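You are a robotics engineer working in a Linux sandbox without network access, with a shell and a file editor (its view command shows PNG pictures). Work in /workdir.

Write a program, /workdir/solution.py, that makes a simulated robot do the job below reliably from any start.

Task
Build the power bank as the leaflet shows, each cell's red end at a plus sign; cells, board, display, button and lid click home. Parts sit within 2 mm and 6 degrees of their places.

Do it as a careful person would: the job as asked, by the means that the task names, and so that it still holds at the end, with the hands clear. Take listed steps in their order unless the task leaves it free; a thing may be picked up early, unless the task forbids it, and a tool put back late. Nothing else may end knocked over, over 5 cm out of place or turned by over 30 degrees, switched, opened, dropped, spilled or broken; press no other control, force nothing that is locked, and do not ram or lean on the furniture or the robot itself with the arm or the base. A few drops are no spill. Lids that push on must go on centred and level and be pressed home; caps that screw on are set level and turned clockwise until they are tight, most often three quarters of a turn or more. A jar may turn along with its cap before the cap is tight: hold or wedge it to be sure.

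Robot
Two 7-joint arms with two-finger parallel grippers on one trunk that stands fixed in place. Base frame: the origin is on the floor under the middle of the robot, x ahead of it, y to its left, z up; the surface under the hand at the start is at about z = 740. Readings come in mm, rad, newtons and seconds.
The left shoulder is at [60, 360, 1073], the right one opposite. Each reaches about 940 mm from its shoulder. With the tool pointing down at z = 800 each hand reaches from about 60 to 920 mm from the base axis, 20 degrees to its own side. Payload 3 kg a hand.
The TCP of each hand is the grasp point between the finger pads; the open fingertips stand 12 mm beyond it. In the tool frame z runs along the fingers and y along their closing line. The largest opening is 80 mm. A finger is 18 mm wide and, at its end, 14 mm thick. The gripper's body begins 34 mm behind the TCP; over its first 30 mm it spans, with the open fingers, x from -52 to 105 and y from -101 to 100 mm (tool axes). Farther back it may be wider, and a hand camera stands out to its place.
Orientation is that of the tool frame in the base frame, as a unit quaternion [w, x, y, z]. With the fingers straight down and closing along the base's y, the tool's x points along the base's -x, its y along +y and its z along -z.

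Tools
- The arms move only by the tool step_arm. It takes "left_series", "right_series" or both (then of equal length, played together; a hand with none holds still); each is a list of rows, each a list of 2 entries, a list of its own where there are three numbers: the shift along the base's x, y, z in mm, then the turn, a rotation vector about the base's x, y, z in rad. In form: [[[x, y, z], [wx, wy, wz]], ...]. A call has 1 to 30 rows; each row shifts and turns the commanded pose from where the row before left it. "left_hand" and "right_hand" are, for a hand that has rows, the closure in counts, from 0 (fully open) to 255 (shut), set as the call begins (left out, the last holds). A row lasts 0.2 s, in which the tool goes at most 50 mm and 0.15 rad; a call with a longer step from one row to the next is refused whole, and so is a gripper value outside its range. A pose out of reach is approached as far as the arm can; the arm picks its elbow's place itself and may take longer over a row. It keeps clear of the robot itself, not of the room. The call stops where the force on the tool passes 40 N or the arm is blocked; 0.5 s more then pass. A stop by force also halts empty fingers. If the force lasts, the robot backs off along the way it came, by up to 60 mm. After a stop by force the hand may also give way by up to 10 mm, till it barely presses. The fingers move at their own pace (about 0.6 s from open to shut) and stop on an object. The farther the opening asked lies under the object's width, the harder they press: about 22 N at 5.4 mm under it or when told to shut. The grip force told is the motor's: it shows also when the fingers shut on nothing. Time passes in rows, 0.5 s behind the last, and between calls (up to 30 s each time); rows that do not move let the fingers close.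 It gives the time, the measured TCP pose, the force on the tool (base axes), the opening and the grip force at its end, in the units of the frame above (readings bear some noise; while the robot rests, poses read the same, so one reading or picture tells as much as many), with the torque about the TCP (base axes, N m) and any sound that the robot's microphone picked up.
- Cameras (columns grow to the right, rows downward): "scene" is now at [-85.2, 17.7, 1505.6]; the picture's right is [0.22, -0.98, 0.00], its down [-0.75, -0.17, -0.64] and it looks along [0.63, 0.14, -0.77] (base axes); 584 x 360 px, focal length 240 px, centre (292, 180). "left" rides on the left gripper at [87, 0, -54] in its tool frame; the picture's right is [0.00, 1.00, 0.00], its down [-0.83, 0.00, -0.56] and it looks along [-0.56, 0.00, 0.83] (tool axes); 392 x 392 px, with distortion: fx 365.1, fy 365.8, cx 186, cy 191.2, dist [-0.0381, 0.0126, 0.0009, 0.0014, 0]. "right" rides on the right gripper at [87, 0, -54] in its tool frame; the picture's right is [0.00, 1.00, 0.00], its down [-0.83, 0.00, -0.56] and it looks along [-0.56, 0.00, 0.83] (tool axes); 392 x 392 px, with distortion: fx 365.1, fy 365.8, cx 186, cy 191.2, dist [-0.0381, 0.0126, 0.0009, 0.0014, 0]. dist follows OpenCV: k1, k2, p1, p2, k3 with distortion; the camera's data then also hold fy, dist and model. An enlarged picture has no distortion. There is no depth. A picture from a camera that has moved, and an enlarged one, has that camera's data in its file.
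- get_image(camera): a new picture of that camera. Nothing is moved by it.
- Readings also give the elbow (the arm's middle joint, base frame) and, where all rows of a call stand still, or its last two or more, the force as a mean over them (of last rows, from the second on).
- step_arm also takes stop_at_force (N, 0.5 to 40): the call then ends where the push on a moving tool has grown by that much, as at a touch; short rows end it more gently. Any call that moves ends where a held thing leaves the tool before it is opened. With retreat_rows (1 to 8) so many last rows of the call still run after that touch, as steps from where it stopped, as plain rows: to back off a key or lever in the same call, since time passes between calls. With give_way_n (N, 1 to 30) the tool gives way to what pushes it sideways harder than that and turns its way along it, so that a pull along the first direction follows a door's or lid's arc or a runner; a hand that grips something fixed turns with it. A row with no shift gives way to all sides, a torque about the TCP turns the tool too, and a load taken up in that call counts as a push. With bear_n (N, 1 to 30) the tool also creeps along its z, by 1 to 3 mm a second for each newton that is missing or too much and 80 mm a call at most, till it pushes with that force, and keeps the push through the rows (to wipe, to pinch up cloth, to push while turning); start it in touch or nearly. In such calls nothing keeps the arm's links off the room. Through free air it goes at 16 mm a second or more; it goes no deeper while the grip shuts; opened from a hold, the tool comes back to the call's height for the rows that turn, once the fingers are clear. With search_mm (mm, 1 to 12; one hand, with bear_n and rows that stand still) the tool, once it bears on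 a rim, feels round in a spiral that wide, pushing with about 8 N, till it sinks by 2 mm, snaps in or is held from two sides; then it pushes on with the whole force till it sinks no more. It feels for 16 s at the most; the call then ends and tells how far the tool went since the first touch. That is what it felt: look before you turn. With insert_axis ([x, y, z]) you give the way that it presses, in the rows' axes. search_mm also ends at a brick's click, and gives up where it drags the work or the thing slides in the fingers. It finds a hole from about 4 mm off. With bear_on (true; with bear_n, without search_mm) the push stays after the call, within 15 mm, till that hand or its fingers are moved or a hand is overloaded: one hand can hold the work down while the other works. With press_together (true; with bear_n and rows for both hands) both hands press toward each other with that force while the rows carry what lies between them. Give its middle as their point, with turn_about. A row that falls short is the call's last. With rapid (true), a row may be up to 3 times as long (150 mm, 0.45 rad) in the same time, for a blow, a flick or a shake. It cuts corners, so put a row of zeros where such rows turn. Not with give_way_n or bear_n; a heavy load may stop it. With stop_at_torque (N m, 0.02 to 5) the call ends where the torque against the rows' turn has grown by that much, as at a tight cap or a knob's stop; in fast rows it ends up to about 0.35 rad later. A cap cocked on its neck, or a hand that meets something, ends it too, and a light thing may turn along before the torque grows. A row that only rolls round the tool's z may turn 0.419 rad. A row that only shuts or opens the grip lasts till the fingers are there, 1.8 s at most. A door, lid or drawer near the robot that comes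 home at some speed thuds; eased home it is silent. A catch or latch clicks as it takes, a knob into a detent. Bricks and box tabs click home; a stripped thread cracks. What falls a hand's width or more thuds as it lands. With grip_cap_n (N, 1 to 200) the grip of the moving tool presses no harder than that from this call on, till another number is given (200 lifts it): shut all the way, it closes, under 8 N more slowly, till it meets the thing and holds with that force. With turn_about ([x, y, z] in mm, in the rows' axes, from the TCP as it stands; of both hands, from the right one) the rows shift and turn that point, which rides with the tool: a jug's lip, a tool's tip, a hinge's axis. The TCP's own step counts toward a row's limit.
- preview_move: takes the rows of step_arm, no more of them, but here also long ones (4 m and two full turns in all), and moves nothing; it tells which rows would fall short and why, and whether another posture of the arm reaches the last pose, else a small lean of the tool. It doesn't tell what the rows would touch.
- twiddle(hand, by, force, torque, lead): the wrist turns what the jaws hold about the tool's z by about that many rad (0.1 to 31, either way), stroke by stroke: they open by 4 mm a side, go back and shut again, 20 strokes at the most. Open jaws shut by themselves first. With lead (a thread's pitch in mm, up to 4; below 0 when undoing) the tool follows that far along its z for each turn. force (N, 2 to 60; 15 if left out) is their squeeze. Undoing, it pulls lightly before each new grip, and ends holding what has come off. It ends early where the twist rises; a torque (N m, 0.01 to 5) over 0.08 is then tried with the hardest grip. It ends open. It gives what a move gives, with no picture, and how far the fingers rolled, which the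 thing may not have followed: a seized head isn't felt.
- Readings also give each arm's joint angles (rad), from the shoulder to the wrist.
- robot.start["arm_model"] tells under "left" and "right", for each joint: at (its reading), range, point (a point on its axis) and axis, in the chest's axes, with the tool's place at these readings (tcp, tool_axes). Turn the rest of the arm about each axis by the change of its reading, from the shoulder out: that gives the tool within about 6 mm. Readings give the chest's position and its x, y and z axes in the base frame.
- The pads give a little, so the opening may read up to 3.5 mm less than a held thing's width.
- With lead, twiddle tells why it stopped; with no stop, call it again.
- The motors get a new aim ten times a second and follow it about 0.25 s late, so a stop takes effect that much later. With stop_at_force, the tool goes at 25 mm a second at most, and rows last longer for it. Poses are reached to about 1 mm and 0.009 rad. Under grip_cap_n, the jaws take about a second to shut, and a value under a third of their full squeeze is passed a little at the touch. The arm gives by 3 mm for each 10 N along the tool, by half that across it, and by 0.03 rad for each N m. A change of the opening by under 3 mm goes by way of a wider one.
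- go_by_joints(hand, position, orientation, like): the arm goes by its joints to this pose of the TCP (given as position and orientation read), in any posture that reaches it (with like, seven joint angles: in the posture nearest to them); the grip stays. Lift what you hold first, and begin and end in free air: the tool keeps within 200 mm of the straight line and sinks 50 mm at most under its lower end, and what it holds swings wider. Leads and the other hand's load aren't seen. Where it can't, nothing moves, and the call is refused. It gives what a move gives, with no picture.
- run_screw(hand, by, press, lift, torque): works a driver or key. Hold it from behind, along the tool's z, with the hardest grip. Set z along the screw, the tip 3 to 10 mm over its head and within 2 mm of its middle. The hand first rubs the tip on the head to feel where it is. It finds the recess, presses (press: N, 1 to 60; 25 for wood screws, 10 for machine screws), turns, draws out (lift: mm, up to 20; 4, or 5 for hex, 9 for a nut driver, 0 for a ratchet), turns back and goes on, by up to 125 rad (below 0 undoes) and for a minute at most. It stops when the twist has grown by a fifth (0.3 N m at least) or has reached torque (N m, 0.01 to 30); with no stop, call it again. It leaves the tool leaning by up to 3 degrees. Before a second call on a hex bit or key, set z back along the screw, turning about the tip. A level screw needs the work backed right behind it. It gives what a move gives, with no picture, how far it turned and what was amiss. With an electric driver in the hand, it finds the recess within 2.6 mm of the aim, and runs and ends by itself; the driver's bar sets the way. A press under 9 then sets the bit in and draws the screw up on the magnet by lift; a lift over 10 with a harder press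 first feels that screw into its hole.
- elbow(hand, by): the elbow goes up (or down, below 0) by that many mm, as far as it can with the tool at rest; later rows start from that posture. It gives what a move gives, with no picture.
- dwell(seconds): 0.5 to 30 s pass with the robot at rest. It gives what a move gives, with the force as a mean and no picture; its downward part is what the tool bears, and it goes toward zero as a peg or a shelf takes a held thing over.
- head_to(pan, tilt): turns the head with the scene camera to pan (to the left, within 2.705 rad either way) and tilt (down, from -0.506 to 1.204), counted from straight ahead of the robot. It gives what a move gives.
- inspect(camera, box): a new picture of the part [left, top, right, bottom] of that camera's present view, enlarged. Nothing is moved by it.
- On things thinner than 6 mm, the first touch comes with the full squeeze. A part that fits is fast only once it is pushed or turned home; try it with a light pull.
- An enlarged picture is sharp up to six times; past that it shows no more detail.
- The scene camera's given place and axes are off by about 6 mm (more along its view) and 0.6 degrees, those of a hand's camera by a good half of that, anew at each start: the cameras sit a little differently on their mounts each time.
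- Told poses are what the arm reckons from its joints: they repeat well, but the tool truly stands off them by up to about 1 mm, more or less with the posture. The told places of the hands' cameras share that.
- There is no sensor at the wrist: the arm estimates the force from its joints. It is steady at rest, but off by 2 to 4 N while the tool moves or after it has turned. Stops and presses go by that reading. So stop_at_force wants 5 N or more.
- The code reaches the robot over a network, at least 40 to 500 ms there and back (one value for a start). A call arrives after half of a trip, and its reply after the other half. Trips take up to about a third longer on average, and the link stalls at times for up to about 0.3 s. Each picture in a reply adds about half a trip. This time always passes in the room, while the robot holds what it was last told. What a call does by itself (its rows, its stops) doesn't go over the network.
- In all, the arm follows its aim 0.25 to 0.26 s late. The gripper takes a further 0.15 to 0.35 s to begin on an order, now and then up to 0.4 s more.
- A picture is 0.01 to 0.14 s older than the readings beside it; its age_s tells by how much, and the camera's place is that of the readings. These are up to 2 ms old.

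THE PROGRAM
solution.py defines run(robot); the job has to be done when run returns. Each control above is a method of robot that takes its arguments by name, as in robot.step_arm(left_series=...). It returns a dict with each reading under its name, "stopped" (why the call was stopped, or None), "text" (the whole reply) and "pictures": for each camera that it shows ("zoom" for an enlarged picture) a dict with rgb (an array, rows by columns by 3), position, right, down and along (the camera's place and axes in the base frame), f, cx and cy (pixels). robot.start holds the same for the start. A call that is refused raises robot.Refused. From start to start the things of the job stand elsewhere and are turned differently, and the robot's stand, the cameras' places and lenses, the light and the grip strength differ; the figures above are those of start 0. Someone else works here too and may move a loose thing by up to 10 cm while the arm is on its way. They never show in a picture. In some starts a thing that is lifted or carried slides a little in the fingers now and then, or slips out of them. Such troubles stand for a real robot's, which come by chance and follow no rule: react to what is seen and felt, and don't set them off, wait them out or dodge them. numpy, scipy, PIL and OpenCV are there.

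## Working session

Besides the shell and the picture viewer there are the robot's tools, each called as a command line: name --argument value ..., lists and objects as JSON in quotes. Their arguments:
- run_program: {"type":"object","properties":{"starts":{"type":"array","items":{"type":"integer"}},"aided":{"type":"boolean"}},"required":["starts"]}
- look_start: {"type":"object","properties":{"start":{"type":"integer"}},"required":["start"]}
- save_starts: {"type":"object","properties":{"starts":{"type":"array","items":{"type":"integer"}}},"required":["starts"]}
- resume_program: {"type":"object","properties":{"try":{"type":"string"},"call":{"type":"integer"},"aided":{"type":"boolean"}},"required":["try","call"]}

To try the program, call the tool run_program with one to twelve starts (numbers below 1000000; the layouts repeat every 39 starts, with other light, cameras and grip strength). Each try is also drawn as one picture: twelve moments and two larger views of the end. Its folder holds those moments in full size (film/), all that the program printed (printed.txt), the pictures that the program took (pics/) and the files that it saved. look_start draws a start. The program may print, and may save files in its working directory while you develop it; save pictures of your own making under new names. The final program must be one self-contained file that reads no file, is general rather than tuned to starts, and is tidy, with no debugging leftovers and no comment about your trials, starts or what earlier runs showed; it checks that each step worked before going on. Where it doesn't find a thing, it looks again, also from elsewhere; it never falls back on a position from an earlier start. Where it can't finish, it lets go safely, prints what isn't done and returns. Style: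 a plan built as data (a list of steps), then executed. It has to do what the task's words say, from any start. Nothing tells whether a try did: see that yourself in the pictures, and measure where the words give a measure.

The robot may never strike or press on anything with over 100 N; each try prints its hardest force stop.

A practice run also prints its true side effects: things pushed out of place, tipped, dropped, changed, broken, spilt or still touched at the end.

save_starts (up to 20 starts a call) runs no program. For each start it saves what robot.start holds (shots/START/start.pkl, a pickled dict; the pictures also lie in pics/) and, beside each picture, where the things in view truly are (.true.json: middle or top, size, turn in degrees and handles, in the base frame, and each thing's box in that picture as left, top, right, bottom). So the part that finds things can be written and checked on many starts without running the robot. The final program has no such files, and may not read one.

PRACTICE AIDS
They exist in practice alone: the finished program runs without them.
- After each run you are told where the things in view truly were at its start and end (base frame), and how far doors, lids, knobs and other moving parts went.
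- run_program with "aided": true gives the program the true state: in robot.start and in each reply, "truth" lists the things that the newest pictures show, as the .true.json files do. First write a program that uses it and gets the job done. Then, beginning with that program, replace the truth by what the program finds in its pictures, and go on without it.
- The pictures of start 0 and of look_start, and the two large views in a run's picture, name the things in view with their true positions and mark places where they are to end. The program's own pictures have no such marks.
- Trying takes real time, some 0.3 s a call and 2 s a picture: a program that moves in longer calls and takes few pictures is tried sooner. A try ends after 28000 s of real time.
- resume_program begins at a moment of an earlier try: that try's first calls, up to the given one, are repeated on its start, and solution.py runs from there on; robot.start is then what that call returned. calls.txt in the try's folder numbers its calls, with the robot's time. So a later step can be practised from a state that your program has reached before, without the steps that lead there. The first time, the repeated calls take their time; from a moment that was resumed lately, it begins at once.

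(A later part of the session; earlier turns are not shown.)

```bash
cd /workdir; cat src/00_head.py src/10_core.py
```

```text
"""Builds the power bank of the leaflet: finds each part, carries it over the case, seats it and checks it."""

from itertools import product
from typing import NamedTuple

import cv2
import numpy as np
from scipy import ndimage
from scipy.spatial.transform import Rotation
# ---------------------------------------------------------------- poses

UP = np.array([0.0, 0.0, 1.0])


def turn(rotvec):
    return Rotation.from_rotvec(np.asarray(rotvec, float)).as_matrix()


def rotvec(R):
    return Rotation.from_matrix(R[:3, :3]).as_rotvec()


def about_z(degrees):
    return turn([0, 0, np.radians(degrees)])


def pose(R=None, p=(0, 0, 0)):
    T = np.eye(4)
    if R is not None:
        T[:3, :3] = R
    T[:3, 3] = p
    return T


def flat(x, y, z, yaw=0.0):
    return pose(about_z(yaw), (x, y, z))


def inverse(T):
    return pose(T[:3, :3].T, -T[:3, :3].T @ T[:3, 3])


def apply(T, points):
    return np.asarray(points, float) @ T[:3, :3].T + T[:3, 3]


def shifted(T, by):
    return pose(T[:3, :3], T[:3, 3] + np.asarray(by, float))


def yaw_of(T):
    return np.degrees(np.arctan2(T[1, 0], T[0, 0]))


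def wrap(degrees, period=360.0):
    return (degrees + period / 2) % period - period / 2


def unit(v):
    v = np.asarray(v, float)
    return v / np.maximum(np.linalg.norm(v, axis=-1, keepdims=True), 1e-9)


def angle_between(A, B):
    return np.degrees(np.linalg.norm(rotvec(A[:3, :3] @ B[:3, :3].T)))


def nudged(T, step, pivot, axes=np.eye(3)):
    """T after a shift step[:3] and a turn step[3:] about pivot, both given in these axes."""
    R = turn(axes @ step[3:])
    return pose(R @ T[:3, :3], R @ (T[:3, 3] - pivot) + pivot + axes @ step[:3])


# ---------------------------------------------------------------- shapes

class Shape:
    """A part as a camera meets it: short pieces of edge, and the solids that hide them."""

    def __init__(self, piece=4.0):
        self.piece = piece
        self.ends = np.zeros((0, 2, 3))
        self.blocks = []
        self.rods = []
        self.outlines = []

    def line(self, a, b):
        a, b = np.array(a, float), np.array(b, float)
        count = int(np.linalg.norm(b - a) / self.piece + 0.87) or 1
        stops = a + np.linspace(0, 1, count + 1)[:, None] * (b - a)
        self.ends = np.concatenate([self.ends, np.stack([stops[:-1], stops[1:]], 1)])

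    def loop(self, points):
        for a, b in zip(points, np.roll(points, -1, axis=0)):
            self.line(a, b)

    def patch(self, axis, at, span_a, span_b):
        """The rim of a rectangle that lies square to this axis."""
        (a0, a1), (b0, b1) = span_a, span_b
        self.loop([np.insert([float(a), b], axis, at) for a, b in ((a0, b0), (a1, b0), (a1, b1), (a0, b1))])

    def ring(self, axis, at, centre, radius, count=20):
        angles = np.arange(count) * 2 * np.pi / count
        rim = np.c_[np.cos(angles), np.sin(angles)] * radius / np.cos(np.pi / count) ** 0.67 + centre
        points = np.insert(rim, axis, at, axis=1)
        self.ends = np.concatenate([self.ends, np.stack([points, np.roll(points, -1, axis=0)], 1)])

    def block(self, xs, ys, zs, edges=""):
        """A solid box; edges names those to be fitted: t(op), b(ottom), u(pright)."""
        self.blocks.append(np.sort([xs, ys, zs], axis=1).T)
        if "t" in edges:
            self.patch(2, zs[1], xs, ys)
        if "b" in edges:
            self.patch(2, zs[0], xs, ys)
        if "u" in edges:
            for x, y in product(xs, ys):
                self.line((x, y, zs[0]), (x, y, zs[1]))

    def rod(self, axis, span, centre, radius, outline=None):
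        """A solid cylinder; outline is the stretch of it whose two contour lines are fitted."""
        self.rods.append((axis, span, np.array(centre, float), radius))
        if outline:
            self.outlines.append((axis, outline, np.array(centre, float), radius))

    def edges(self, eye):
        """All pieces of edge for an eye at this point of the part's frame."""
        contours = Shape(self.piece)
        for axis, (start, end), centre, radius in self.outlines:
            to_eye = np.delete(eye, axis) - centre
            half = np.arccos(min(1.0, radius / max(np.linalg.norm(to_eye), 1e-6)))
            for angle in np.arctan2(to_eye[1], to_eye[0]) + np.array([half, -half]):
                rim = centre + radius * np.array([np.cos(angle), np.sin(angle)])
                contours.line(np.insert(rim, axis, start), np.insert(rim, axis, end))
        return np.concatenate([self.ends, contours.ends])

    def hides(self, points, eye, margin):
        """Which points lie behind the solids (grown by margin) as seen from the eye."""
        way = eye - points
        way[np.abs(way) < 1e-9] = 1e-9
        hidden = np.zeros(len(points), bool)
        for low, high in self.blocks:
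            grown = np.maximum(margin, (low - high) / 2 + 0.02)
            a, b = (low - grown - points) / way, (high + grown - points) / way
            enter, leave = np.minimum(a, b).max(1), np.maximum(a, b).min(1)
            hidden |= (enter < leave) & (leave > 0) & (enter < 1)
        for axis, (start, end), centre, radius in self.rods:
            p, d = np.delete(points, axis, 1) - centre, np.delete(way, axis, 1)
            dd, pd = (d * d).sum(1), (p * d).sum(1)
            gap = pd ** 2 - dd * ((p * p).sum(1) - (radius + margin) ** 2)
            root = np.sqrt(np.maximum(gap, 0))
            a, b = (start - margin - points[:, axis]) / way[:, axis], (end + margin - points[:, axis]) / way[:, axis]
            enter = np.maximum((-pd - root) / dd, np.minimum(a, b))
            leave = np.minimum((-pd + root) / dd, np.maximum(a, b))
            hidden |= (gap > 0) & (enter < leave) & (leave > 0) & (enter < 1)
        return hidden

    def corners(self):
        points = self.ends.reshape(-1, 3)
        return np.array(list(product(*zip(points.min(0), points.max(0)))))

    def middle(self):
        return self.corners().mean(0)


# ---------------------------------------------------------------- pictures

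class View:
    """A picture without distortion, its camera's pose, and what is known to stand in front."""

    def __init__(self, picture, correction=np.eye(4)):
        self.f, self.centre = float(picture["f"]), np.array([picture["cx"], picture["cy"]], float)
        self.rgb = np.asarray(picture["rgb"])
        if picture.get("dist") is not None:
            lens = np.array([[self.f, 0, self.centre[0]], [0, picture["fy"], self.centre[1]], [0, 0, 1]])
            ideal = np.array([[self.f, 0, self.centre[0]], [0, self.f, self.centre[1]], [0, 0, 1]])
            self.rgb = cv2.undistort(self.rgb, lens, np.asarray(picture["dist"], float), None, ideal)
        self.size = np.array(self.rgb.shape[1::-1])
        u, _, v = np.linalg.svd(np.array([picture["right"], picture["down"], picture["along"]], float).T)
        self.told = pose(u @ v, picture["position"])
        self.T = self.told @ correction
        self.hiders = []
        self.smooth = cv2.GaussianBlur(self.rgb.astype(np.float32), (0, 0), 0.8)

    @property
    def eye(self):
        return self.T[:3, 3]

    def depth(self, points):
        return (np.asarray(points, float) - self.eye) @ self.T[:3, 2]

    def project(self, points):
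        q = (np.asarray(points, float) - self.eye) @ self.T[:3, :3]
        return self.centre + self.f * q[..., :2] / np.maximum(q[..., 2:], 1e-3)

    def rays(self, pixels):
        xy = (np.asarray(pixels, float) - self.centre) / self.f
        return np.concatenate([xy, np.ones_like(xy[..., :1])], -1) @ self.T[:3, :3].T

    def on_level(self, pixels, z):
        rays = self.rays(pixels)
        return self.eye + rays * (z - self.eye[2]) / np.minimum(rays[..., 2:], -1e-3)

    def within(self, pixels, border=2):
        return ((pixels >= border) & (pixels <= self.size - 1 - border)).all(-1)

    def sample(self, pixels):
        grid = np.asarray(pixels, np.float32).reshape(len(pixels), -1, 2)
        values = cv2.remap(self.smooth, grid, None, cv2.INTER_LINEAR, borderMode=cv2.BORDER_REPLICATE)
        return values.reshape(pixels.shape[:-1] + (3,))

    def sees(self, points, shape, T, others=()):
        """Which points on a part (its shape at pose T) show in the picture."""
        seen = self.within(self.project(points)) & (self.depth(points) > 20)
        for solid, place, margin in [(shape, T, -0.12)] + [(s, P, 0.3) for s, P in [*self.hiders, *others]]:
            back = inverse(place)
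            seen[seen] = ~solid.hides(apply(back, points[seen]), apply(back, self.eye), margin)
        return seen


# ---------------------------------------------------------------- fitting shapes to pictures

class Probes:
    """The visible pieces of a shape in one view, with the steps in colour found across each."""

    def __init__(self, view, shape, T, others=()):
        self.view = view
        ends = shape.edges(apply(inverse(T), view.eye))
        inner = ends.mean(1, keepdims=True) + 0.8 * (ends - ends.mean(1, keepdims=True))
        world = apply(T, inner)
        pixels = view.project(world)
        keep = view.sees(world.reshape(-1, 3), shape, T, others).reshape(-1, 2).all(1)
        keep &= np.linalg.norm(pixels[:, 1] - pixels[:, 0], axis=1) > 1.5
        self.index = np.nonzero(keep)[0]
        self.local, self.points, self.pixels = ends[keep].mean(1), world[keep].mean(1), pixels[keep]
        along = unit(self.pixels[:, 1] - self.pixels[:, 0])
        self.normal = np.c_[-along[:, 1], along[:, 0]]
        self.scale = view.f / view.depth(self.points)

    def slopes(self, pivot, axes):
        """Pixels that each piece moves across itself for each of the six steps of nudged."""
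        view = self.view
        q = (self.points - view.eye) @ view.T[:3, :3]
        across = np.c_[self.normal, -(self.normal * q[:, :2]).sum(1) / q[:, 2]] * self.scale[:, None]
        across = across @ view.T[:3, :3].T
        return np.c_[across @ axes, np.cross(self.points - pivot, across) @ axes]

    def scan(self, reach):
        """Strength (0 to 1) and exact offset of the colour steps within reach pixels of each piece."""
        offsets = np.arange(-reach - 2, reach + 3)
        share = np.linspace(0, 1, 7)[None, :, None]
        spine = self.pixels[:, :1] + share * (self.pixels[:, 1:] - self.pixels[:, :1])
        grid = spine[:, :, None] + offsets[:, None] * self.normal[:, None, None]
        profile = self.view.sample(grid).mean(1)
        step = np.linalg.norm(profile[:, 2:] - profile[:, :-2], axis=2)
        step *= self.view.within(grid[:, 3, 1:-1], 1)
        left, mid, right = step[:, :-2], step[:, 1:-1], step[:, 2:]
        contrast = mid / (profile[:, 2:-2].mean(2) + 25)
        strength = np.where((mid > left) & (mid >= right), contrast ** 2 / (contrast ** 2 + 0.09 ** 2), 0)
        exact = offsets[2:-2] + np.clip(0.5 * (right - left) / np.maximum(2 * mid - left - right, 1e-6), -0.5, 0.5)
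        return strength, exact

    def nearest(self, tolerance):
        """Offset in mm and weight of the step that best continues each piece."""
        width = np.maximum(tolerance * self.scale, 1.0)[:, None]
        strength, exact = self.scan(int(2.5 * width.max()) + 1)
        merit = strength * np.exp(-0.5 * (exact / width) ** 2)
        best = np.arange(len(merit)), merit.argmax(1)
        return exact[best] / self.scale, merit[best]


def probes_of(views, shape, T, others):
    found = [Probes(view, shape, T, others) for view in views]
    return [p for p in found if len(p.points)]


def search(probes, pivot, axes, spread, rng):
    """The step within the spread that lays most pieces onto colour steps, by annealed sampling."""
    slopes = [p.slopes(pivot, axes) for p in probes]
    wander = np.concatenate([np.linalg.norm(s * spread, axis=1) for s in slopes])
    reach = int(np.clip(2.5 * np.percentile(wander, 90), 6, 110))
    slopes = np.concatenate(slopes).astype(np.float32)
    peaks = np.concatenate([p.scan(reach)[0] for p in probes]).astype(np.float32)
    if len(peaks) > 320:
        some = rng.choice(len(peaks), 320, replace=False)
        slopes, peaks = slopes[some], peaks[some]
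    starts = np.arange(len(peaks)) * peaks.shape[1]
    pool, width, size = np.zeros((1, 6)), max(1.5, reach / 14), 1.0
    for level in range(6):
        field = peaks.copy()
        for k in range(1, int(2.5 * width) + 1):
            faded = peaks * np.exp(-0.5 * (k / width) ** 2)
            field[:, k:] = np.maximum(field[:, k:], faded[:, :-k])
            field[:, :-k] = np.maximum(field[:, :-k], faded[:, k:])
        field -= 0.5 * field.mean(1, keepdims=True)
        field[:, [0, -1]] = 0
        count = 4000 if level == 0 else 1500
        trials = np.r_[pool, pool[rng.integers(len(pool), size=count)] + rng.normal(size=(count, 6)) * spread * size]
        cells = np.clip(np.rint(trials.astype(np.float32) @ slopes.T) + reach, 0, 2 * reach).astype(np.int32)
        merit = field.ravel()[cells + starts].mean(1) - 0.002 * ((trials / spread) ** 2).sum(1)
        pool = trials[np.argsort(-merit)[:(40, 24, 12, 6, 3, 1)[level]]]
        width, size = max(1.2, width * 0.7), size * (0.3 if level == 0 else 0.55)
    return pool[0]


class Fit(NamedTuple):
    T: np.ndarray
    support: float
    count: int


def fit(shape, T, views, shift, tilt, others=(), axes=np.eye(3), pivot=None):
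    """Fits a shape to the views from a guess that is off by about shift mm and tilt degrees an axis."""
    spread = np.maximum(np.r_[np.broadcast_to(shift, 3), np.radians(np.broadcast_to(tilt, 3))], 1e-4)
    pivot = apply(T, shape.middle()) if pivot is None else pivot
    guess, total, rng = T, np.zeros(6), np.random.default_rng(0)
    for share in (1.0, 0.25):
        probes = probes_of(views, shape, T, others)
        if not probes:
            return Fit(guess, 0.0, 0)
        total = total + search(probes, pivot + axes @ total[:3], axes, spread * share, rng)
        T = nudged(guess, total, pivot, axes)
    for tolerance in (0.3, 0.25, 0.2, 0.2):
        probes = probes_of(views, shape, T, others)
        if not probes:
            return Fit(guess, 0.0, 0)
        slopes = np.concatenate([p.slopes(pivot + axes @ total[:3], axes) / p.scale[:, None] for p in probes])
        offset, weight = np.concatenate([p.nearest(tolerance) for p in probes], axis=1)
        weighted = slopes.T * weight / 0.25 ** 2
        total = total + np.linalg.solve(weighted @ slopes + np.diag(spread ** -2), weighted @ offset - total / spread ** 2)
        T = nudged(guess, total, pivot, axes)
    return Fit(T, float(weight.mean()), len(weight))
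```

```bash
cd /workdir; cat src/20_shapes.py src/30_hand.py
```

```text
# ---------------------------------------------------------------- the kit (mm, z = 0 at a part's underside)

FLOOR = 1.57
CHANNEL = 11.11
PLUS_MARKS = (-25.94, 44.68)
MINUS_MARKS = (-74.01, -3.43)
CELL_RADIUS = 9.17
SOCKET = (-3.63, 6.0)
SWITCH = (-3.63, -13.05)
SIDES = (-1, 1)


def case_shape():
    s = Shape(6.0)
    s.block((-92, 92), (-24.3, 24.3), (0, FLOOR))
    long, wide = 4.06, 0.95
    arm = np.array([(long, -wide), (long, wide), (wide, wide)])
    cross = np.concatenate([arm @ about_z(a)[:2, :2].T for a in (0, 90, 180, 270)])
    for k in SIDES:
        s.block((-92, 92), (k * 20.75, k * 24.32), (0, 9))
        s.block((-92, 92), (k * 20.75, k * 21.86), (9, 10.75), "t")
        s.line((-92, k * 24.32, 9), (92, k * 24.32, 9))
        s.line((-92, k * 21.86, 9), (92, k * 21.86, 9))
        for x in (-92, 92):
            s.line((x, k * 24.32, FLOOR), (x, k * 24.32, 9))
            s.line((x, k * 21.86, 9), (x, k * 24.32, 9))
        s.block((k * 91.2, k * 91.9), (-18.3, 18.3), (FLOOR, 5.6))
        s.line((k * 91.9, -18.3, 5.6), (k * 91.9, 18.3, 5.6))
        for x in MINUS_MARKS:
            s.patch(2, FLOOR, (x - wide, x + wide), (k * CHANNEL - long, k * CHANNEL + long))
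        for x in PLUS_MARKS:
            s.loop([(x + a, k * CHANNEL + b, FLOOR) for a, b in cross])
        for x in (61, 79):
            s.ring(2, 5.58, (x, k * 15), 2.56, 10)
            s.rod(2, (FLOOR, 5.58), (x, k * 15), 2.56)
        s.block((55.7, 84.4), (k * 19.3, k * 20.75), (FLOOR, 7.5))
    for xs in ((-84.88, -83.02), (53.9, 55.73)):
        s.block(xs, (-20.69, 20.69), (FLOOR, 14.31), "t")
    for xs in ((-83.02, -16.81), (-12.36, 53.9)):
        s.block(xs, (-1.48, 1.48), (FLOOR, 10.75), "t")
    s.block((83.4, 84.38), (-19.3, 19.3), (FLOOR, 8.02))
    s.line((84.38, -19.3, 8.02), (84.38, 19.3, 8.02))
    return s


def bridge_shape():
    s = Shape(3.5)
    s.block((-1.84, 1.84), (-20.3, 20.3), (0, 17.0), "tbu")
    for x, y in product((-1.84, 1.84), (-CHANNEL, CHANNEL)):
        s.ring(0, x, (y, 9.17), 4.58, 14)
    return s


def torch_shape():
    s = Shape(3.5)
    s.block((-2.3, 2.3), (-20.3, 20.3), (0, 18.7), "tbu")
    for x in (-2.3, 2.3):
        s.ring(0, x, (0, 9.35), 6.6, 16)
        s.ring(0, x, (0, 9.35), 3.55, 12)
    return s


def port_shape():
    s = Shape(3.5)
    s.block((-2.3, 2.3), (-20.3, 20.3), (0, 18.7), "tbu")
    for x, k in product((-2.3, 2.3), SIDES):
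        s.patch(0, x, (k * 2.64, k * 16.45), (5.4, 11.1))
        s.patch(0, x, (k * 3.45, k * 15.65), (6.2, 10.3))
    return s


def cell_shape():
    """The cell lies along x about its middle, the red end toward +x."""
    s = Shape(5.0)
    s.rod(0, (-32.2, 32.2), (0, 0), 8.75)
    s.rod(0, (-31.7, 31.7), (0, 0), CELL_RADIUS, (-31, 31))
    s.ring(0, 24.3, (0, 0), CELL_RADIUS, 24)
    for x in (-32.2, 32.2):
        s.ring(0, x, (0, 0), 8.75, 24)
    return s


def board_shape():
    s = Shape(3.5)
    s.block((-12.98, 12.98), (-19.03, 19.03), (0.1, 1.04), "tb")
    xs, ys = (-12.06, 4.85), (-5.38, 17.94)
    s.block(xs, ys, (1.04, 9.28), "bu")
    s.patch(2, 11.04, xs, ys)
    for x in (xs[0], xs[1] - 0.8):
        s.block((x, x + 0.8), ys, (9.28, 11.04))
    for y in (ys[0], ys[1] - 0.8):
        s.block(xs, (y, y + 0.8), (9.28, 11.04))
    for k in range(-4, 5):
        s.ring(2, 9.28, (SOCKET[0], SOCKET[1] + 2 * k), 0.66, 4)
    s.block((SWITCH[0] - 3.89, SWITCH[0] + 3.89), (SWITCH[1] - 3.89, SWITCH[1] + 3.89), (1.04, 8.82), "tu")
    s.rod(2, (8.82, 13), SWITCH, 1.81, (8.82, 10.8))
    for k in SIDES:
        s.block((6.05, 12.92), (k * 3.12, k * 15.88), (1.04, 6.66), "tu")
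    return s


def display_shape():
    s = Shape(3.0)
    s.block((-6.96, 6.96), (-10.5, 10.5), (0, 4.92), "tbu")
    s.patch(2, 4.92, (-6.03, 6.03), (-9.55, 9.55))
    for k in (-1.5, -0.5, 0.5, 1.5):
        s.patch(2, 4.92, (-3.6, 3.6), (k * 4.05 - 1.45, k * 4.05 + 1.45))
    return s


def button_shape():
    s = Shape(2.5)
    s.rod(2, (0, 8.9), (0, 0), 5.22, (0.7, 8.5))
    s.rod(2, (0, 9.7), (0, 0), 4.44)
    s.ring(2, 9.7, (0, 0), 4.44, 16)
    s.ring(2, 0, (0, 0), 5.22, 16)
    return s


def lid_shape():
    s = Shape(6.0)
    s.block((-91.95, 91.95), (-24.12, 24.12), (11.5, 13.5), "t")
    for k in SIDES:
        s.block((-91.95, 91.95), (k * 22.2, k * 24.12), (0, 13.5))
        s.line((-91.95, k * 24.12, 0), (91.95, k * 24.12, 0))
        for x in (-91.95, 91.95):
            s.line((x, k * 24.12, 0), (x, k * 24.12, 13.5))
    s.ring(2, 13.5, (66.37, SWITCH[1]), 5.71, 16)
    s.patch(2, 13.5, (59.93, 72.81), (-3.96, 15.94))
    return s


def finger_shape(opening):
    """Both fingers in the tool frame, with the edges that the hand's own camera sees on them."""
    s = Shape(3.0)
    for k in SIDES:
        def y(outward):
            return k * (opening / 2 + outward)
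        s.block((-9, 8.8), (y(-0.6), y(14.3)), (-5.5, 9.8))
        s.block((-6, 6), (y(-0.6), y(14.3)), (9.8, 12))
        s.block((-11, 11), (y(7), y(22)), (-34, -5.5))
        s.line((8.8, y(9.45), -5), (8.8, y(9.45), 8))
        s.line((8.8, y(14.3), -5), (8.8, y(14.3), 8))
        s.line((8.8, y(1), 9.75), (8.8, y(13), 9.75))
        s.line((8.8, y(1), -5.35), (8.8, y(7.5), -5.35))
    return s
# ---------------------------------------------------------------- the hands

FINGERS_DOWN = np.diag([-1.0, 1.0, -1.0])
CAMERA_MOUNT = pose(np.array([[0, -0.82687, -0.56239], [1, 0, 0], [0, -0.56239, 0.82687]]), (86.5, 0, -53.1))
FINGERTIP = 12.0
STILL = [[0.0, 0.0, 0.0], [0.0, 0.0, 0.0]]


def tool_pose(p, heading, lean=(0, 0, 0)):
    """The tool at p, fingers down; at heading 0 its camera is on the robot's side."""
    return pose(turn(lean) @ about_z(heading) @ FINGERS_DOWN, p)


def heading_and_lean(T):
    axis = np.cross(-UP, T[:3, 2])
    lean = unit(axis) * np.arctan2(np.linalg.norm(axis), -T[2, 2])
    return yaw_of(turn(-lean) @ T[:3, :3] @ FINGERS_DOWN), lean


class Hand:
    """One arm with its gripper and camera. Poses are in the frame in which its camera is told."""

    def __init__(self, robot, name):
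        self.robot, self.name = robot, name
        self.side = 1 if name == "left" else -1
        self.shoulder = np.array([60.0, 360.0 * self.side, 1073.0])
        self.reading = robot.start
        self.offset = np.zeros(3)
        self.correction = np.eye(4)
        self.calibrated = False
        self.lens = robot.start["pictures"][name]

    def read(self, what):
        return np.array(self.reading[f"{self.name}_{what}"], float)

    @property
    def T(self):
        w, x, y, z = self.read("orientation")
        return pose(Rotation.from_quat([x, y, z, w]).as_matrix(), self.read("position") + self.offset)

    @property
    def opening(self):
        return float(self.read("gripper_width"))

    def bearing(self, p):
        return np.degrees(np.arctan2(p[1] - self.shoulder[1], p[0] - self.shoulder[0]))

    def twist(self, T):
        """Degrees that the wrist is turned from the middle of its range at this pose."""
        return wrap(heading_and_lean(T)[0] - self.bearing(T[:3, 3]) + 45 * self.side)

    def play(self, rows, opening=None, **options):
        """Plays rows and returns whether they ran to their end."""
        if opening is not None:
            options[f"{self.name}_hand"] = int(np.clip(round(255 * (1 - opening / 80)), 0, 255))
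        for start in range(0, len(rows), 30):
            self.reading = self.robot.step_arm(**{f"{self.name}_series": rows[start:start + 30]}, **options)
            if self.reading["stopped"]:
                return False
        return True

    def rows_to(self, goal, start, stride, swing=7.0):
        """Rows along a straight line, the wrist turning the way that keeps it within its range."""
        (heading, lean), (goal_heading, goal_lean) = heading_and_lean(start), heading_and_lean(goal)
        roll = self.twist(goal) - self.twist(start) + self.bearing(goal[:3, 3]) - self.bearing(start[:3, 3])
        way = goal[:3, 3] - start[:3, 3]
        arc = abs(roll) + np.degrees(np.linalg.norm(goal_lean - lean))
        count = int(max(np.linalg.norm(way) / stride, arc / swing)) + 1
        weights = np.r_[0.5, np.ones(count - 1), 0.5] if count > 2 else np.ones(count)
        shares = np.r_[0, np.cumsum(weights)] / weights.sum()
        stops = [tool_pose(start[:3, 3] + s * way, heading + s * roll, lean + s * (goal_lean - lean)) for s in shares]
        return [[(b[:3, 3] - a[:3, 3]).tolist(), rotvec(b[:3, :3] @ a[:3, :3].T).tolist()] for a, b in zip(stops, stops[1:])]

    def move(self, *goals, stride=45.0, rest=4, **options):
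        rows, start = [], self.T
        for goal in goals:
            rows, start = rows + self.rows_to(goal, start, stride), goal
        return self.play(rows + [STILL] * rest, **options)

    def miss(self, goal):
        return np.linalg.norm(goal[:3, 3] - self.T[:3, 3])

    def set_opening(self, opening, rest=4):
        self.play([STILL] * rest, opening=opening)

    def look(self, points=None, border=0.0):
        """A picture from the hand's camera, enlarged to these points and a border in mm around them."""
        height, width = self.lens["rgb"].shape[:2]
        box = np.array([0, 0, width, height])
        if points is not None:
            q = apply(inverse(self.T @ CAMERA_MOUNT @ self.correction), points)
            q[:, 2] = np.maximum(q[:, 2], 30)
            pixels = np.array([self.lens["cx"], self.lens["cy"]]) + self.lens["f"] * q[:, :2] / q[:, 2:]
            pad = border * self.lens["f"] / q[:, 2:]
            low, high = np.maximum((pixels - pad).min(0), 0), np.minimum((pixels + pad).max(0), box[2:])
            side = np.clip((high - low).max(), width / 6, min(width, height))
            corner = np.clip((low + high - side) / 2, 0, box[2:] - side)
            box = np.r_[corner, corner + side]
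        picture = self.robot.inspect(camera=self.name, box=[int(round(v)) for v in box])["pictures"]["zoom"]
        view = View(picture, self.correction)
        view.tool = view.told @ inverse(CAMERA_MOUNT)
        view.hiders = [(finger_shape(self.opening), view.tool)]
        self.offset = view.tool[:3, 3] - self.read("position")
        return view
```

```bash
cd /workdir; cat dev/exp1.py; cat dev/build.sh
```

```text
import pickle
LOG=[]
def grip_pose(along,tips,centre=(0,0),flip=False):
    return tool_pose((centre[0],centre[1],tips+FINGERTIP),(90 if along=='x' else 0)+180*flip)
def say(*a): print(*[np.round(x,2).tolist() if isinstance(x,(np.ndarray,float)) else x for x in a])
def six(T): return np.r_[T[:3,3],np.degrees(rotvec(T))]
def status(h,tag):
    r=h.reading; extra=[l for l in r['text'].split('\n') if not l.startswith(('left','right','chest','head','time'))]
    say('   ',tag,h.T[:3,3],'F',h.read('contact_force'),'w',h.opening,float(h.read('grasp_force')),r['stopped'],extra)
def keep(tag,v,items): LOG.append((tag,dict(rgb=v.rgb,f=v.f,cx=v.centre[0],cy=v.centre[1],position=v.T[:3,3],right=v.T[:3,0],down=v.T[:3,1],along=v.T[:3,2]),v.tool,items))
CASE=case_shape()
def calibrate(h,C,others=()):
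    head=min((yaw_of(C)+90,yaw_of(C)-90),key=lambda a:abs(wrap(a)))
    T=tool_pose(C[:3,3]+[0,0,150],head); T=shifted(T,about_z(head)@[10,0,0])
    h.move(T,opening=30,rest=6)
    vf=h.look(apply(h.T,[(9,-30,-6),(9,30,12)]),8); vf.hiders=[]
    vs=[h.look(apply(C,[(k*92,-25,0),(k*92,25,10),(k*10,-25,0),(k*10,25,10)]),10) for k in SIDES]
    F=finger_shape(h.opening)
    for it in range(2):
        f=fit(F,vf.tool,[vf],3.5 if it==0 else .5,(.01,.01,.5),axes=vf.tool[:3,:3])
        h.correction=inverse(vf.told)@vf.tool@inverse(f.T)@vf.T
        for v in vs+[vf]: v.T=v.told@h.correction
        c=fit(CASE,C,vs,2 if it==0 else .7,(.5,.5,1),others); 
        level=turn(np.cross(c.T[:3,2],UP)); W=pose(level,vs[0].eye-level@vs[0].eye)
        h.correction=inverse(vs[0].told)@W@vs[0].T; C=W@c.T
        for v in vs+[vf]: v.T=v.told@h.correction
        say('calib',h.name,six(h.correction),f.support,f.count,c.support,c.count,six(C))
    f=fit(F,vf.tool,[vf],.5,.001); h.correction=inverse(vf.told)@vf.tool@inverse(f.T)@vf.T
    for v in vs+[vf]: v.T=v.told@h.correction
    c=fit(CASE,C,vs,.7,(0,0,.3),others); say('calib',six(h.correction),six(c.T))
    keep('fing',vf,[]); keep('case',vs[0],[]); keep('case',vs[1],[])
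    return c.T
def run(robot):
    try: main(robot)
    finally: pickle.dump(LOG,open('log.pkl','wb'))
def main(robot):
    H={n:Hand(robot,n) for n in('left','right')}
    park=lambda h: h.move(shifted(h.T,[0,0,max(0,880-h.T[2,3])]),tool_pose((480,500*h.side,950),0),rest=0)
    C=flat(559,104,740,-81); placed=[]
    jobs=[('bridge','right',bridge_shape(),flat(583,-106,744,-75),flat(-14.62,0,FLOOR),('y',10.5),41,0,11),
      ('cell1','left',cell_shape(),flat(549,273,753,-88),flat(-49.85,CHANNEL,10.75),('x',3.5),65,5.0,18),
      ('cell2','left',cell_shape(),flat(419,247,749,102),flat(-49.85,-CHANNEL,10.75),('x',3.5),65,5.0,18),
      ('cell3','left',cell_shape(),flat(551,440,749,-2),flat(20.55,CHANNEL,10.75),('x',3.5),65,6.3,18),
      ('cell4','left',cell_shape(),flat(751,317,749,78),flat(20.55,-CHANNEL,10.75),('x',3.5),65,6.3,18),
      ('board','right',board_shape(),flat(473,-8,740,-53),flat(70,0,5.58),('y',5.8,(-3.6,0.5)),35,0,10),
      ('display','right',display_shape(),flat(529,-194,751,-75),flat(70+SOCKET[0],SOCKET[1],5.58+9.28),('y',2.0),21,2.1,4),
      ('button','right',button_shape(),flat(456,-182,751,-75),flat(70+SWITCH[0],SWITCH[1],5.58+9.3),('y',5.7),10.4,0,5),
      ('torch','right',torch_shape(),flat(604,-187,744,-75),flat(-88,0,FLOOR),('y',13.8),41,0,20),
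      ('port','right',port_shape(),flat(594,-146,744,-75),flat(88,0,FLOOR),('y',12),41,0,20),
      ('lid','right',lid_shape(),flat(403,37,740,-112),flat(0,0,9),('y',4,(22,0)),48.4,0,17)]
    cur=None
    for name,hn,S,P,home,g,width,early,entry in jobs:
        h=H[hn]; say('=====',name)
        if cur is not h:
            park(H['left' if hn=='right' else 'right']); cur=h
            if not h.calibrated: C=calibrate(h,C,[(s,C@t) for s,t in placed]); h.calibrated=True
        G=min((grip_pose(*g,flip=f) if len(g)==3 else grip_pose(*g,(0,0),f) for f in (False,True)),key=lambda G:max(abs(h.twist(P@G)),abs(h.twist(C@home@G))))
        if name=='lid': G=grip_pose('y',4,(22,0),False)
        say('twists',h.twist(P@G),h.twist(C@home@G))
        op=min(80,width+14)
        over=shifted(P@G,[0,0,50]); side=over[:3,0]*-45
        h.move(shifted(h.T,[0,0,max(0,820-h.T[2,3])]),shifted(over,side+[0,0,15]),opening=op,rest=6)
        v1=h.look(apply(P,S.corners()),6)
        h.move(shifted(P@G,[0,0,30]),rest=6)
        v2=h.look(apply(P,S.corners()),6)
        f=fit(S,P,[v1,v2],1.2,(0,0,1.) if name!='button' else 0); say('found',six(f.T),f.support,f.count,'single',fit(S,f.T,[v1],1.,0).T[:3,3],fit(S,f.T,[v2],1.,0).T[:3,3]); P=f.T
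        keep(name+' v1',v1,[(name,P)]); keep(name+' v2',v2,[(name,P)])
        h.move(shifted(P@G,[0,0,8]),stride=15); h.move(P@G,stride=5); say('grasp err',six(inverse(P@G)@h.T))
        h.set_opening(0,7); status(h,'gripped'); grasp=inverse(h.T)@P
        h.move(shifted(h.T,[0,0,45]),stride=15,rest=0)
        hover=shifted(C@home@inverse(grasp),[0,0,entry+3])
        h.move(shifted(hover,[0,0,h.T[2,3]-hover[2,3]+10]),hover,stride=30,rest=6); status(h,'hover')
        for it in range(4):
            v=h.look(np.r_[apply(h.T@grasp,S.corners()),apply(C@home,S.corners())],18)
            f=fit(S,v.tool@grasp,[v],(1,.5,1),(1,3 if 'cell' not in name else 0,1),axes=v.tool[:3,:3]); grasp=inverse(v.tool)@f.T
            oth=[(S,f.T)]+[(s,C@t) for s,t in placed]
            c=fit(CASE,C,[v],.7,(0,0,.3),oth); C=c.T
            keep(name+' hover',v,[(name,f.T),('case',C)])
            goal=shifted(C@home,[0,0,entry+3]); e=six(inverse(goal)@f.T)
            say('inhand',six(inverse(G@np.eye(4))@np.eye(4)@inverse(grasp)@np.eye(4)),round(f.support,2),f.count,'case',six(C)[[0,1,2,5]],round(c.support,2),c.count,'err',e)
            if np.abs(e[:2]).max()<.15 and np.abs(e[3:]).max()<.4: break
            h.move(goal@inverse(f.T)@h.T,stride=3,rest=5)
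        end=shifted(C@home,[0,0,early])@inverse(grasp)
        h.move(shifted(end,[0,0,min(entry,6)]),stride=3,stop_at_force=8); say('mid err',six(inverse(C@home)@h.T@grasp)); status(h,'mid')
        h.move(end,stride=1,stop_at_force=8); say('end err',six(inverse(C@home)@h.T@grasp)); status(h,'end')
        if name in('board','button','lid'):
            h.play([STILL]*10,bear_n=15); say('bear',six(inverse(C@home)@h.T@grasp)); status(h,'bear')
            h.move(shifted(h.T,[0,0,3]),stride=1) if False else None
        h.set_opening(width+6,5); status(h,'open')
        h.move(shifted(h.T,[0,0,30]),stride=8,rest=6)
        def check(tag):
            v=h.look(apply(C@home,S.corners()),18); oth=[(s,C@t) for s,t in placed]
            f=fit(S,C@home,[v],(.7,.7,2),(1,2,1) if 'cell' not in name else (0,2,1),[(CASE,C)]+oth,axes=C[:3,:3]); c=fit(CASE,C,[v],.7,(0,0,.3),oth+[(S,f.T)])
            say(tag,six(inverse(c.T@home)@f.T),round(f.support,2),f.count,'case',six(c.T)[[0,1,2,5]],round(c.support,2),c.count); keep(name+' '+tag,v,[(name,f.T),('case',c.T)])
        check('released')
        if name not in('bridge','torch','port'):
            top=S.corners()[:,2].max() if name!='board' else 11.04
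            at=(SOCKET[0],9) if name=='board' else (0,0)
            Pp=C@home@tool_pose((*at,top+FINGERTIP),0); Pp[:3,:3]=end[:3,:3]
            h.move(shifted(Pp,[0,0,12]),opening=0,rest=5); h.move(shifted(Pp,[0,0,5]),stride=3)
            for k in range(12):
                h.move(shifted(h.T,[0,0,-1]),stride=1,rest=3,stop_at_force=30); say('   press dz',float(h.T[2,3]-Pp[2,3]),h.read('contact_force'),h.reading['stopped'],[l for l in h.reading['text'].split('\n') if not l.startswith(('left','right','chest','head','time'))])
                if h.read('contact_force')[2]>22 or h.reading['stopped']: break
            h.move(shifted(Pp,[0,0,30]),stride=8,opening=width+10,rest=6); check('pressed')
        placed.append((S,home))
    park(h)
#!/bin/bash
# usage: build.sh [extra files]  -> solution.py from src/[0-3]* + extras, or all of src when no extras
cd /workdir
python3 - "$@" <<'P'
import sys,glob
extra=sys.argv[1:]
files=sorted(glob.glob('src/*.py'))
if extra and extra[0]=='--low': files=[f for f in files if f[4] in '0123']; extra=extra[1:]
open('solution.py','w').write('\n\n\n'.join(open(f).read().strip('\n') for f in files+extra)+'\n')
P
python3 -m py_compile solution.py && wc -l solution.py
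```

```bash
cd /workdir; ls runs/009_start18; cut -c1-230 runs/009_start18/printed.txt | sed -n 1,110p
```

```text
calls.txt
film
film.png
log.pkl
pics
printed.txt
solution.py
===== bridge
calib right [-0.51, -2.19, -5.26, 0.0, 0.09, 0.21] 0.81 28 0.87 426 [558.81, 103.28, 740.51, -0.0, -0.0, -81.62]
calib right [-0.83, -2.19, -5.28, 0.0, 0.15, 0.15] 0.81 28 0.87 426 [558.82, 103.11, 740.53, -0.0, -0.0, -81.54]
calib [-0.85, -2.19, -5.29, 0.0, 0.15, 0.15] [558.82, 103.09, 740.53, 0.0, 0.0, -81.54]
twists 34.1 9.59
found [583.69, -107.44, 743.82, -0.0, -0.0, -75.37] 0.73 152 single [583.68, -107.12, 742.85] [583.54, -106.88, 743.23]
grasp err [0.12, -0.16, 0.7, 0.09, -0.07, -0.0]
    gripped [583.87, -107.52, 765.52] F [3.5, -5.0, 2.8] w 40.0 29.5 None []
    hover [556.57, 118.68, 776.82] F [3.0, -5.6, 2.0] w 40.0 28.9 None []
inhand [-0.31, 0.03, 1.21, 0.12, 3.72, -0.06] 0.74 62 case [559.6, 102.59, 740.23, -81.58] 0.87 163 err [-2.88, -0.48, -0.37, -0.22, 3.59, -0.07]
inhand [-0.31, 0.02, 1.22, 0.18, 3.52, 0.0] 0.75 62 case [559.44, 102.68, 740.47, -81.58] 0.87 145 err [0.57, 0.6, 0.36, -0.17, 0.07, -0.03]
inhand [-0.38, 0.03, 1.26, 0.22, 3.66, -0.0] 0.76 62 case [559.56, 102.69, 740.43, -81.57] 0.87 140 err [-0.3, -0.34, -0.63, 0.28, -0.27, -0.04]
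inhand [-0.35, 0.03, 1.26, 0.23, 3.42, 0.02] 0.77 62 case [559.54, 102.61, 740.25, -81.56] 0.87 147 err [0.18, -0.09, 0.33, -0.24, -0.02, -0.02]
mid err [0.03, -0.31, 5.83, -0.32, 0.02, 0.01]
    mid [557.14, 117.35, 768.89] F [1.0, 0.7, 0.0] w 40.0 29.6 None []
end err [0.11, -0.17, 0.53, 0.09, 0.07, 0.02]
    end [557.14, 117.25, 763.59] F [-0.2, 0.1, 3.2] w 40.0 29.2 None []
    open [557.14, 117.35, 763.59] F [0.0, 0.0, 3.4] w 46.6 0.1 None []
released [-0.26, -2.71, -0.61, 0.23, -0.09, -0.05] 0.88 61 case [559.38, 102.86, 740.74, -81.0] 0.45 153
===== cell1
calib left [-3.44, 0.7, -0.96, -0.19, -0.05, 0.33] 0.84 28 0.88 416 [555.86, 103.67, 740.77, -0.0, 0.0, -80.78]
calib left [-3.58, 0.4, -0.86, -0.2, -0.04, 0.33] 0.84 28 0.88 416 [555.74, 103.53, 740.54, -0.0, 0.0, -80.78]
calib [-3.59, 0.37, -0.85, -0.2, -0.04, 0.33] [555.72, 103.52, 740.51, 0.0, 0.0, -80.78]
twists 57.09 76.61
found [548.85, 273.01, 752.32, -0.0, -0.0, -87.88] 0.72 119 single [548.64, 272.87, 751.71] [548.57, 273.18, 752.74]
grasp err [-0.69, -0.22, -0.21, -0.01, 0.34, -0.06]
    gripped [549.54, 272.82, 768.04] F [0.6, 0.7, 1.3] w 64.0 28.7 None []
    hover [559.74, 153.92, 787.44] F [1.7, 0.1, -1.0] w 64.0 29.2 None []
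inhand [-0.82, -0.27, -0.15, -0.35, 0.34, -0.22] 0.71 46 case [555.42, 103.35, 740.42, -80.8] 0.92 169 err [0.77, 0.66, -0.34, 0.2, -0.78, -0.34]
inhand [-0.62, -0.2, -0.11, -0.01, 0.34, -0.25] 0.73 47 case [555.42, 103.52, 740.45, -80.76] 0.91 168 err [-0.51, 0.27, 0.12, 0.16, 0.42, -0.39]
inhand [-0.87, -0.26, -0.17, -0.15, 0.34, 0.09] 0.76 47 case [555.43, 103.69, 740.38, -80.77] 0.9 168 err [-0.48, -0.03, -0.02, -0.34, 0.27, 0.44]
inhand [-0.91, -0.26, -0.09, -0.16, 0.34, 0.09] 0.79 47 case [555.49, 103.53, 740.55, -80.77] 0.83 169 err [0.58, -0.01, -0.17, 0.16, -0.22, 0.42]
mid err [-0.64, -0.16, 11.84, -0.32, 0.12, -0.08]
    mid [559.24, 154.99, 778.72] F [0.4, 2.0, -1.0] w 64.0 28.9 None []
end err [0.55, 0.41, 6.53, 0.25, 0.07, -0.08]
    end [559.84, 153.89, 773.42] F [-1.1, -1.9, 3.4] w 64.0 28.8 None []
    open [559.74, 153.99, 773.42] F [-0.6, -0.7, -0.9] w 71.0 0.1 None []
released [-0.17, 1.07, 4.69, 0.0, 0.64, 0.25] 0.8 58 case [555.63, 103.23, 740.42, -80.58] 0.9 142
   press dz 4.99 [-1.3, 0.5, 4.3] None []
   press dz 4.99 [0.3, 0.2, 4.5] None []
   press dz 4.79 [-1.6, 0.0, 5.3] None []
   press dz 2.89 [0.1, 0.6, 4.1] None []
   press dz 2.49 [1.6, -2.2, 5.7] None []
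   press dz 1.69 [-2.5, 0.7, 5.6] None []
   press dz 0.19 [-1.1, -1.9, 4.4] None ['heard: snap']
   press dz -0.31 [0.7, 0.5, 6.9] None []
   press dz -0.41 [-1.0, 2.3, 9.3] None []
   press dz -0.41 [-3.8, 2.3, 11.8] None []
   press dz -0.41 [-1.5, 2.9, 14.7] None []
   press dz -0.51 [-2.1, 3.1, 16.7] None []
pressed [-1.16, 0.97, -0.82, -0.0, -0.29, -0.22] 0.44 34 case [554.92, 103.4, 740.12, -80.61] 0.48 140
===== cell2
twists 74.47 -102.08
found [418.88, 246.83, 748.6, -0.0, 0.0, 101.99] 0.8 121 single [418.86, 246.75, 748.73] [419.02, 246.95, 748.44]
grasp err [0.08, -0.92, -0.05, 0.35, -0.08, 0.28]
    gripped [418.9, 246.12, 764.15] F [1.3, 1.1, -1.3] w 64.0 28.8 None []
    hover [535.6, 151.62, 788.95] F [1.0, 0.3, -1.1] w 64.0 28.9 None []
inhand [0.59, 0.13, -0.17, 0.25, -0.08, 0.14] 0.83 46 case [555.18, 103.05, 740.37, -80.74] 0.4 128 err [-1.43, -1.0, 0.76, 0.24, 0.05, -0.31]
inhand [0.27, 0.21, -0.1, 0.21, -0.08, 0.36] 0.76 46 case [555.42, 102.39, 740.13, -80.71] 0.4 121 err [-1.11, 0.38, 0.92, -0.26, 0.09, 0.35]
inhand [0.7, 0.16, -0.1, 0.28, -0.08, -0.26] 0.76 46 case [555.15, 102.59, 740.17, -80.78] 0.34 117 err [0.17, -0.09, -0.31, 0.2, 0.01, -0.69]
inhand [0.71, 0.1, -0.12, 0.1, -0.08, -0.41] 0.77 46 case [555.47, 103.12, 740.37, -80.71] 0.41 118 err [0.55, -0.2, -0.75, 0.22, 0.18, -0.41]
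mid err [0.29, 0.12, 11.95, 0.1, 0.24, 0.06]
    mid [537.32, 150.21, 778.69] F [0.5, 0.2, 2.7] w 64.0 28.8 None []
end err [-0.0, 0.16, 11.95, 0.1, 0.24, 0.17]
    end [537.32, 150.51, 778.69] F [-1.3, -0.6, 1.9] w 64.0 29.0 stopped in row 5 (left hand): the force on the tool changed by as much as was asked; the commanded pose now lies on the row's line, as far along as the tool got ["st
    open [537.32, 150.61, 778.69] F [0.3, -3.6, -0.8] w 71.0 0.2 None []
released [1.47, -0.29, 0.58, 0.0, -0.12, -0.09] 0.37 33 case [555.84, 102.68, 740.16, -80.73] 0.43 115
   press dz 11.85 [-0.1, 0.8, 18.1] None []
   press dz 12.15 [-0.2, -0.8, 21.8] None []
   press dz 1.65 [0.6, -1.5, 2.2] None []
   press dz 1.15 [0.6, 0.7, 1.0] None []
   press dz 0.15 [-1.6, 0.8, 3.4] None ['heard: snap']
   press dz -0.25 [-1.4, 1.1, 4.1] None []
   press dz -0.25 [-0.6, 1.0, 5.3] None []
   press dz -0.35 [-1.9, 1.2, 8.6] None []
   press dz -0.55 [-3.4, 2.1, 10.5] None []
   press dz -0.65 [-3.7, 2.7, 13.9] None []
   press dz -0.65 [-4.4, 3.2, 15.3] None []
   press dz -0.75 [-5.3, 3.6, 18.2] None []
pressed [0.17, 0.68, -0.42, -0.01, -2.01, -0.98] 0.29 39 case [555.42, 103.18, 739.91, -80.2] 0.25 89
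===== cell3
twists -56.25 -97.34
found [550.86, 439.73, 748.66, 0.0, 0.0, -1.94] 0.73 121 single [551.06, 439.62, 748.23] [550.76, 439.58, 748.61]
grasp err [-0.43, 0.91, -0.12, -0.16, 0.16, 0.0]
    gripped [551.36, 439.37, 764.08] F [0.6, 0.1, 0.6] w 64.0 29.3 None []
    hover [569.26, 84.07, 787.38] F [0.0, -0.6, 1.1] w 64.0 29.3 None []
inhand [-0.08, 0.24, -0.31, 0.54, 0.16, -0.55] 0.72 47 case [555.36, 104.43, 739.68, -79.93] 0.49 127 err [1.92, -0.66, -0.36, -0.03, -0.66, -1.61]
inhand [0.06, 0.17, -0.3, 0.42, 0.16, -0.91] 0.76 47 case [554.96, 104.56, 739.39, -79.91] 0.5 120 err [0.33, 0.23, 0.9, -0.05, 0.28, -0.27]
inhand [-0.06, 0.14, -0.25, 0.14, 0.16, -1.23] 0.76 47 case [555.15, 104.62, 739.54, -79.94] 0.51 120 err [-0.69, 0.13, -0.5, -0.07, 0.55, -0.55]
inhand [0.05, 0.08, -0.3, 0.13, 0.16, -1.24] 0.74 47 case [555.15, 104.7, 739.63, -79.94] 0.55 124 err [0.94, -0.25, 0.08, -0.07, -0.26, 0.28]
mid err [-0.08, 1.41, 17.48, 0.22, 0.41, -0.05]
    mid [571.07, 86.53, 783.66] F [0.9, -1.9, 0.9] w 64.0 29.0 stopped in row 4 (left hand): the force on the tool changed by as much as was asked; the commanded pose now lies on the row's line, as far along as the tool got ["stop
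end err [-0.25, 0.42, 17.58, 0.22, 0.41, -0.05]
    end [570.07, 86.53, 783.76] F [-0.6, 0.0, -0.3] w 64.0 28.9 stopped in row 5 (left hand): the force on the tool changed by as much as was asked; the commanded pose now lies on the row's line, as far along as the tool got ["sto
    open [570.17, 86.63, 783.76] F [0.0, 0.1, -1.3] w 71.0 0.1 None []
released [0.08, -0.99, 0.42, 0.0, -1.87, -0.32] 0.31 43 case [556.11, 104.88, 740.32, -79.96] 0.56 152
   press dz 5.29 [-0.7, 1.6, 3.9] None []
   press dz 4.09 [1.2, 1.2, 2.5] None []
   press dz 2.89 [-0.1, 1.1, 1.8] None []
   press dz 1.79 [-0.9, 0.1, 3.1] None ['heard: snap']
   press dz 1.79 [-0.7, 1.0, 2.9] None []
   press dz 0.89 [-0.2, 0.3, 3.0] None []
   press dz 0.49 [-0.5, 2.7, 5.4] None []
   press dz 0.39 [-1.7, 2.4, 7.6] None []
   press dz 0.39 [-3.3, 2.9, 9.8] None []
   press dz 0.39 [-3.9, 3.0, 12.4] None []
   press dz 0.19 [-4.0, 3.6, 14.6] None []
   press dz 0.19 [-5.2, 4.8, 15.7] None []
pressed [0.38, -0.15, -0.34, 0.01, 1.04, -0.62] 0.59 35 case [554.87, 105.82, 740.32, -78.98] 0.53 150
===== cell4
```

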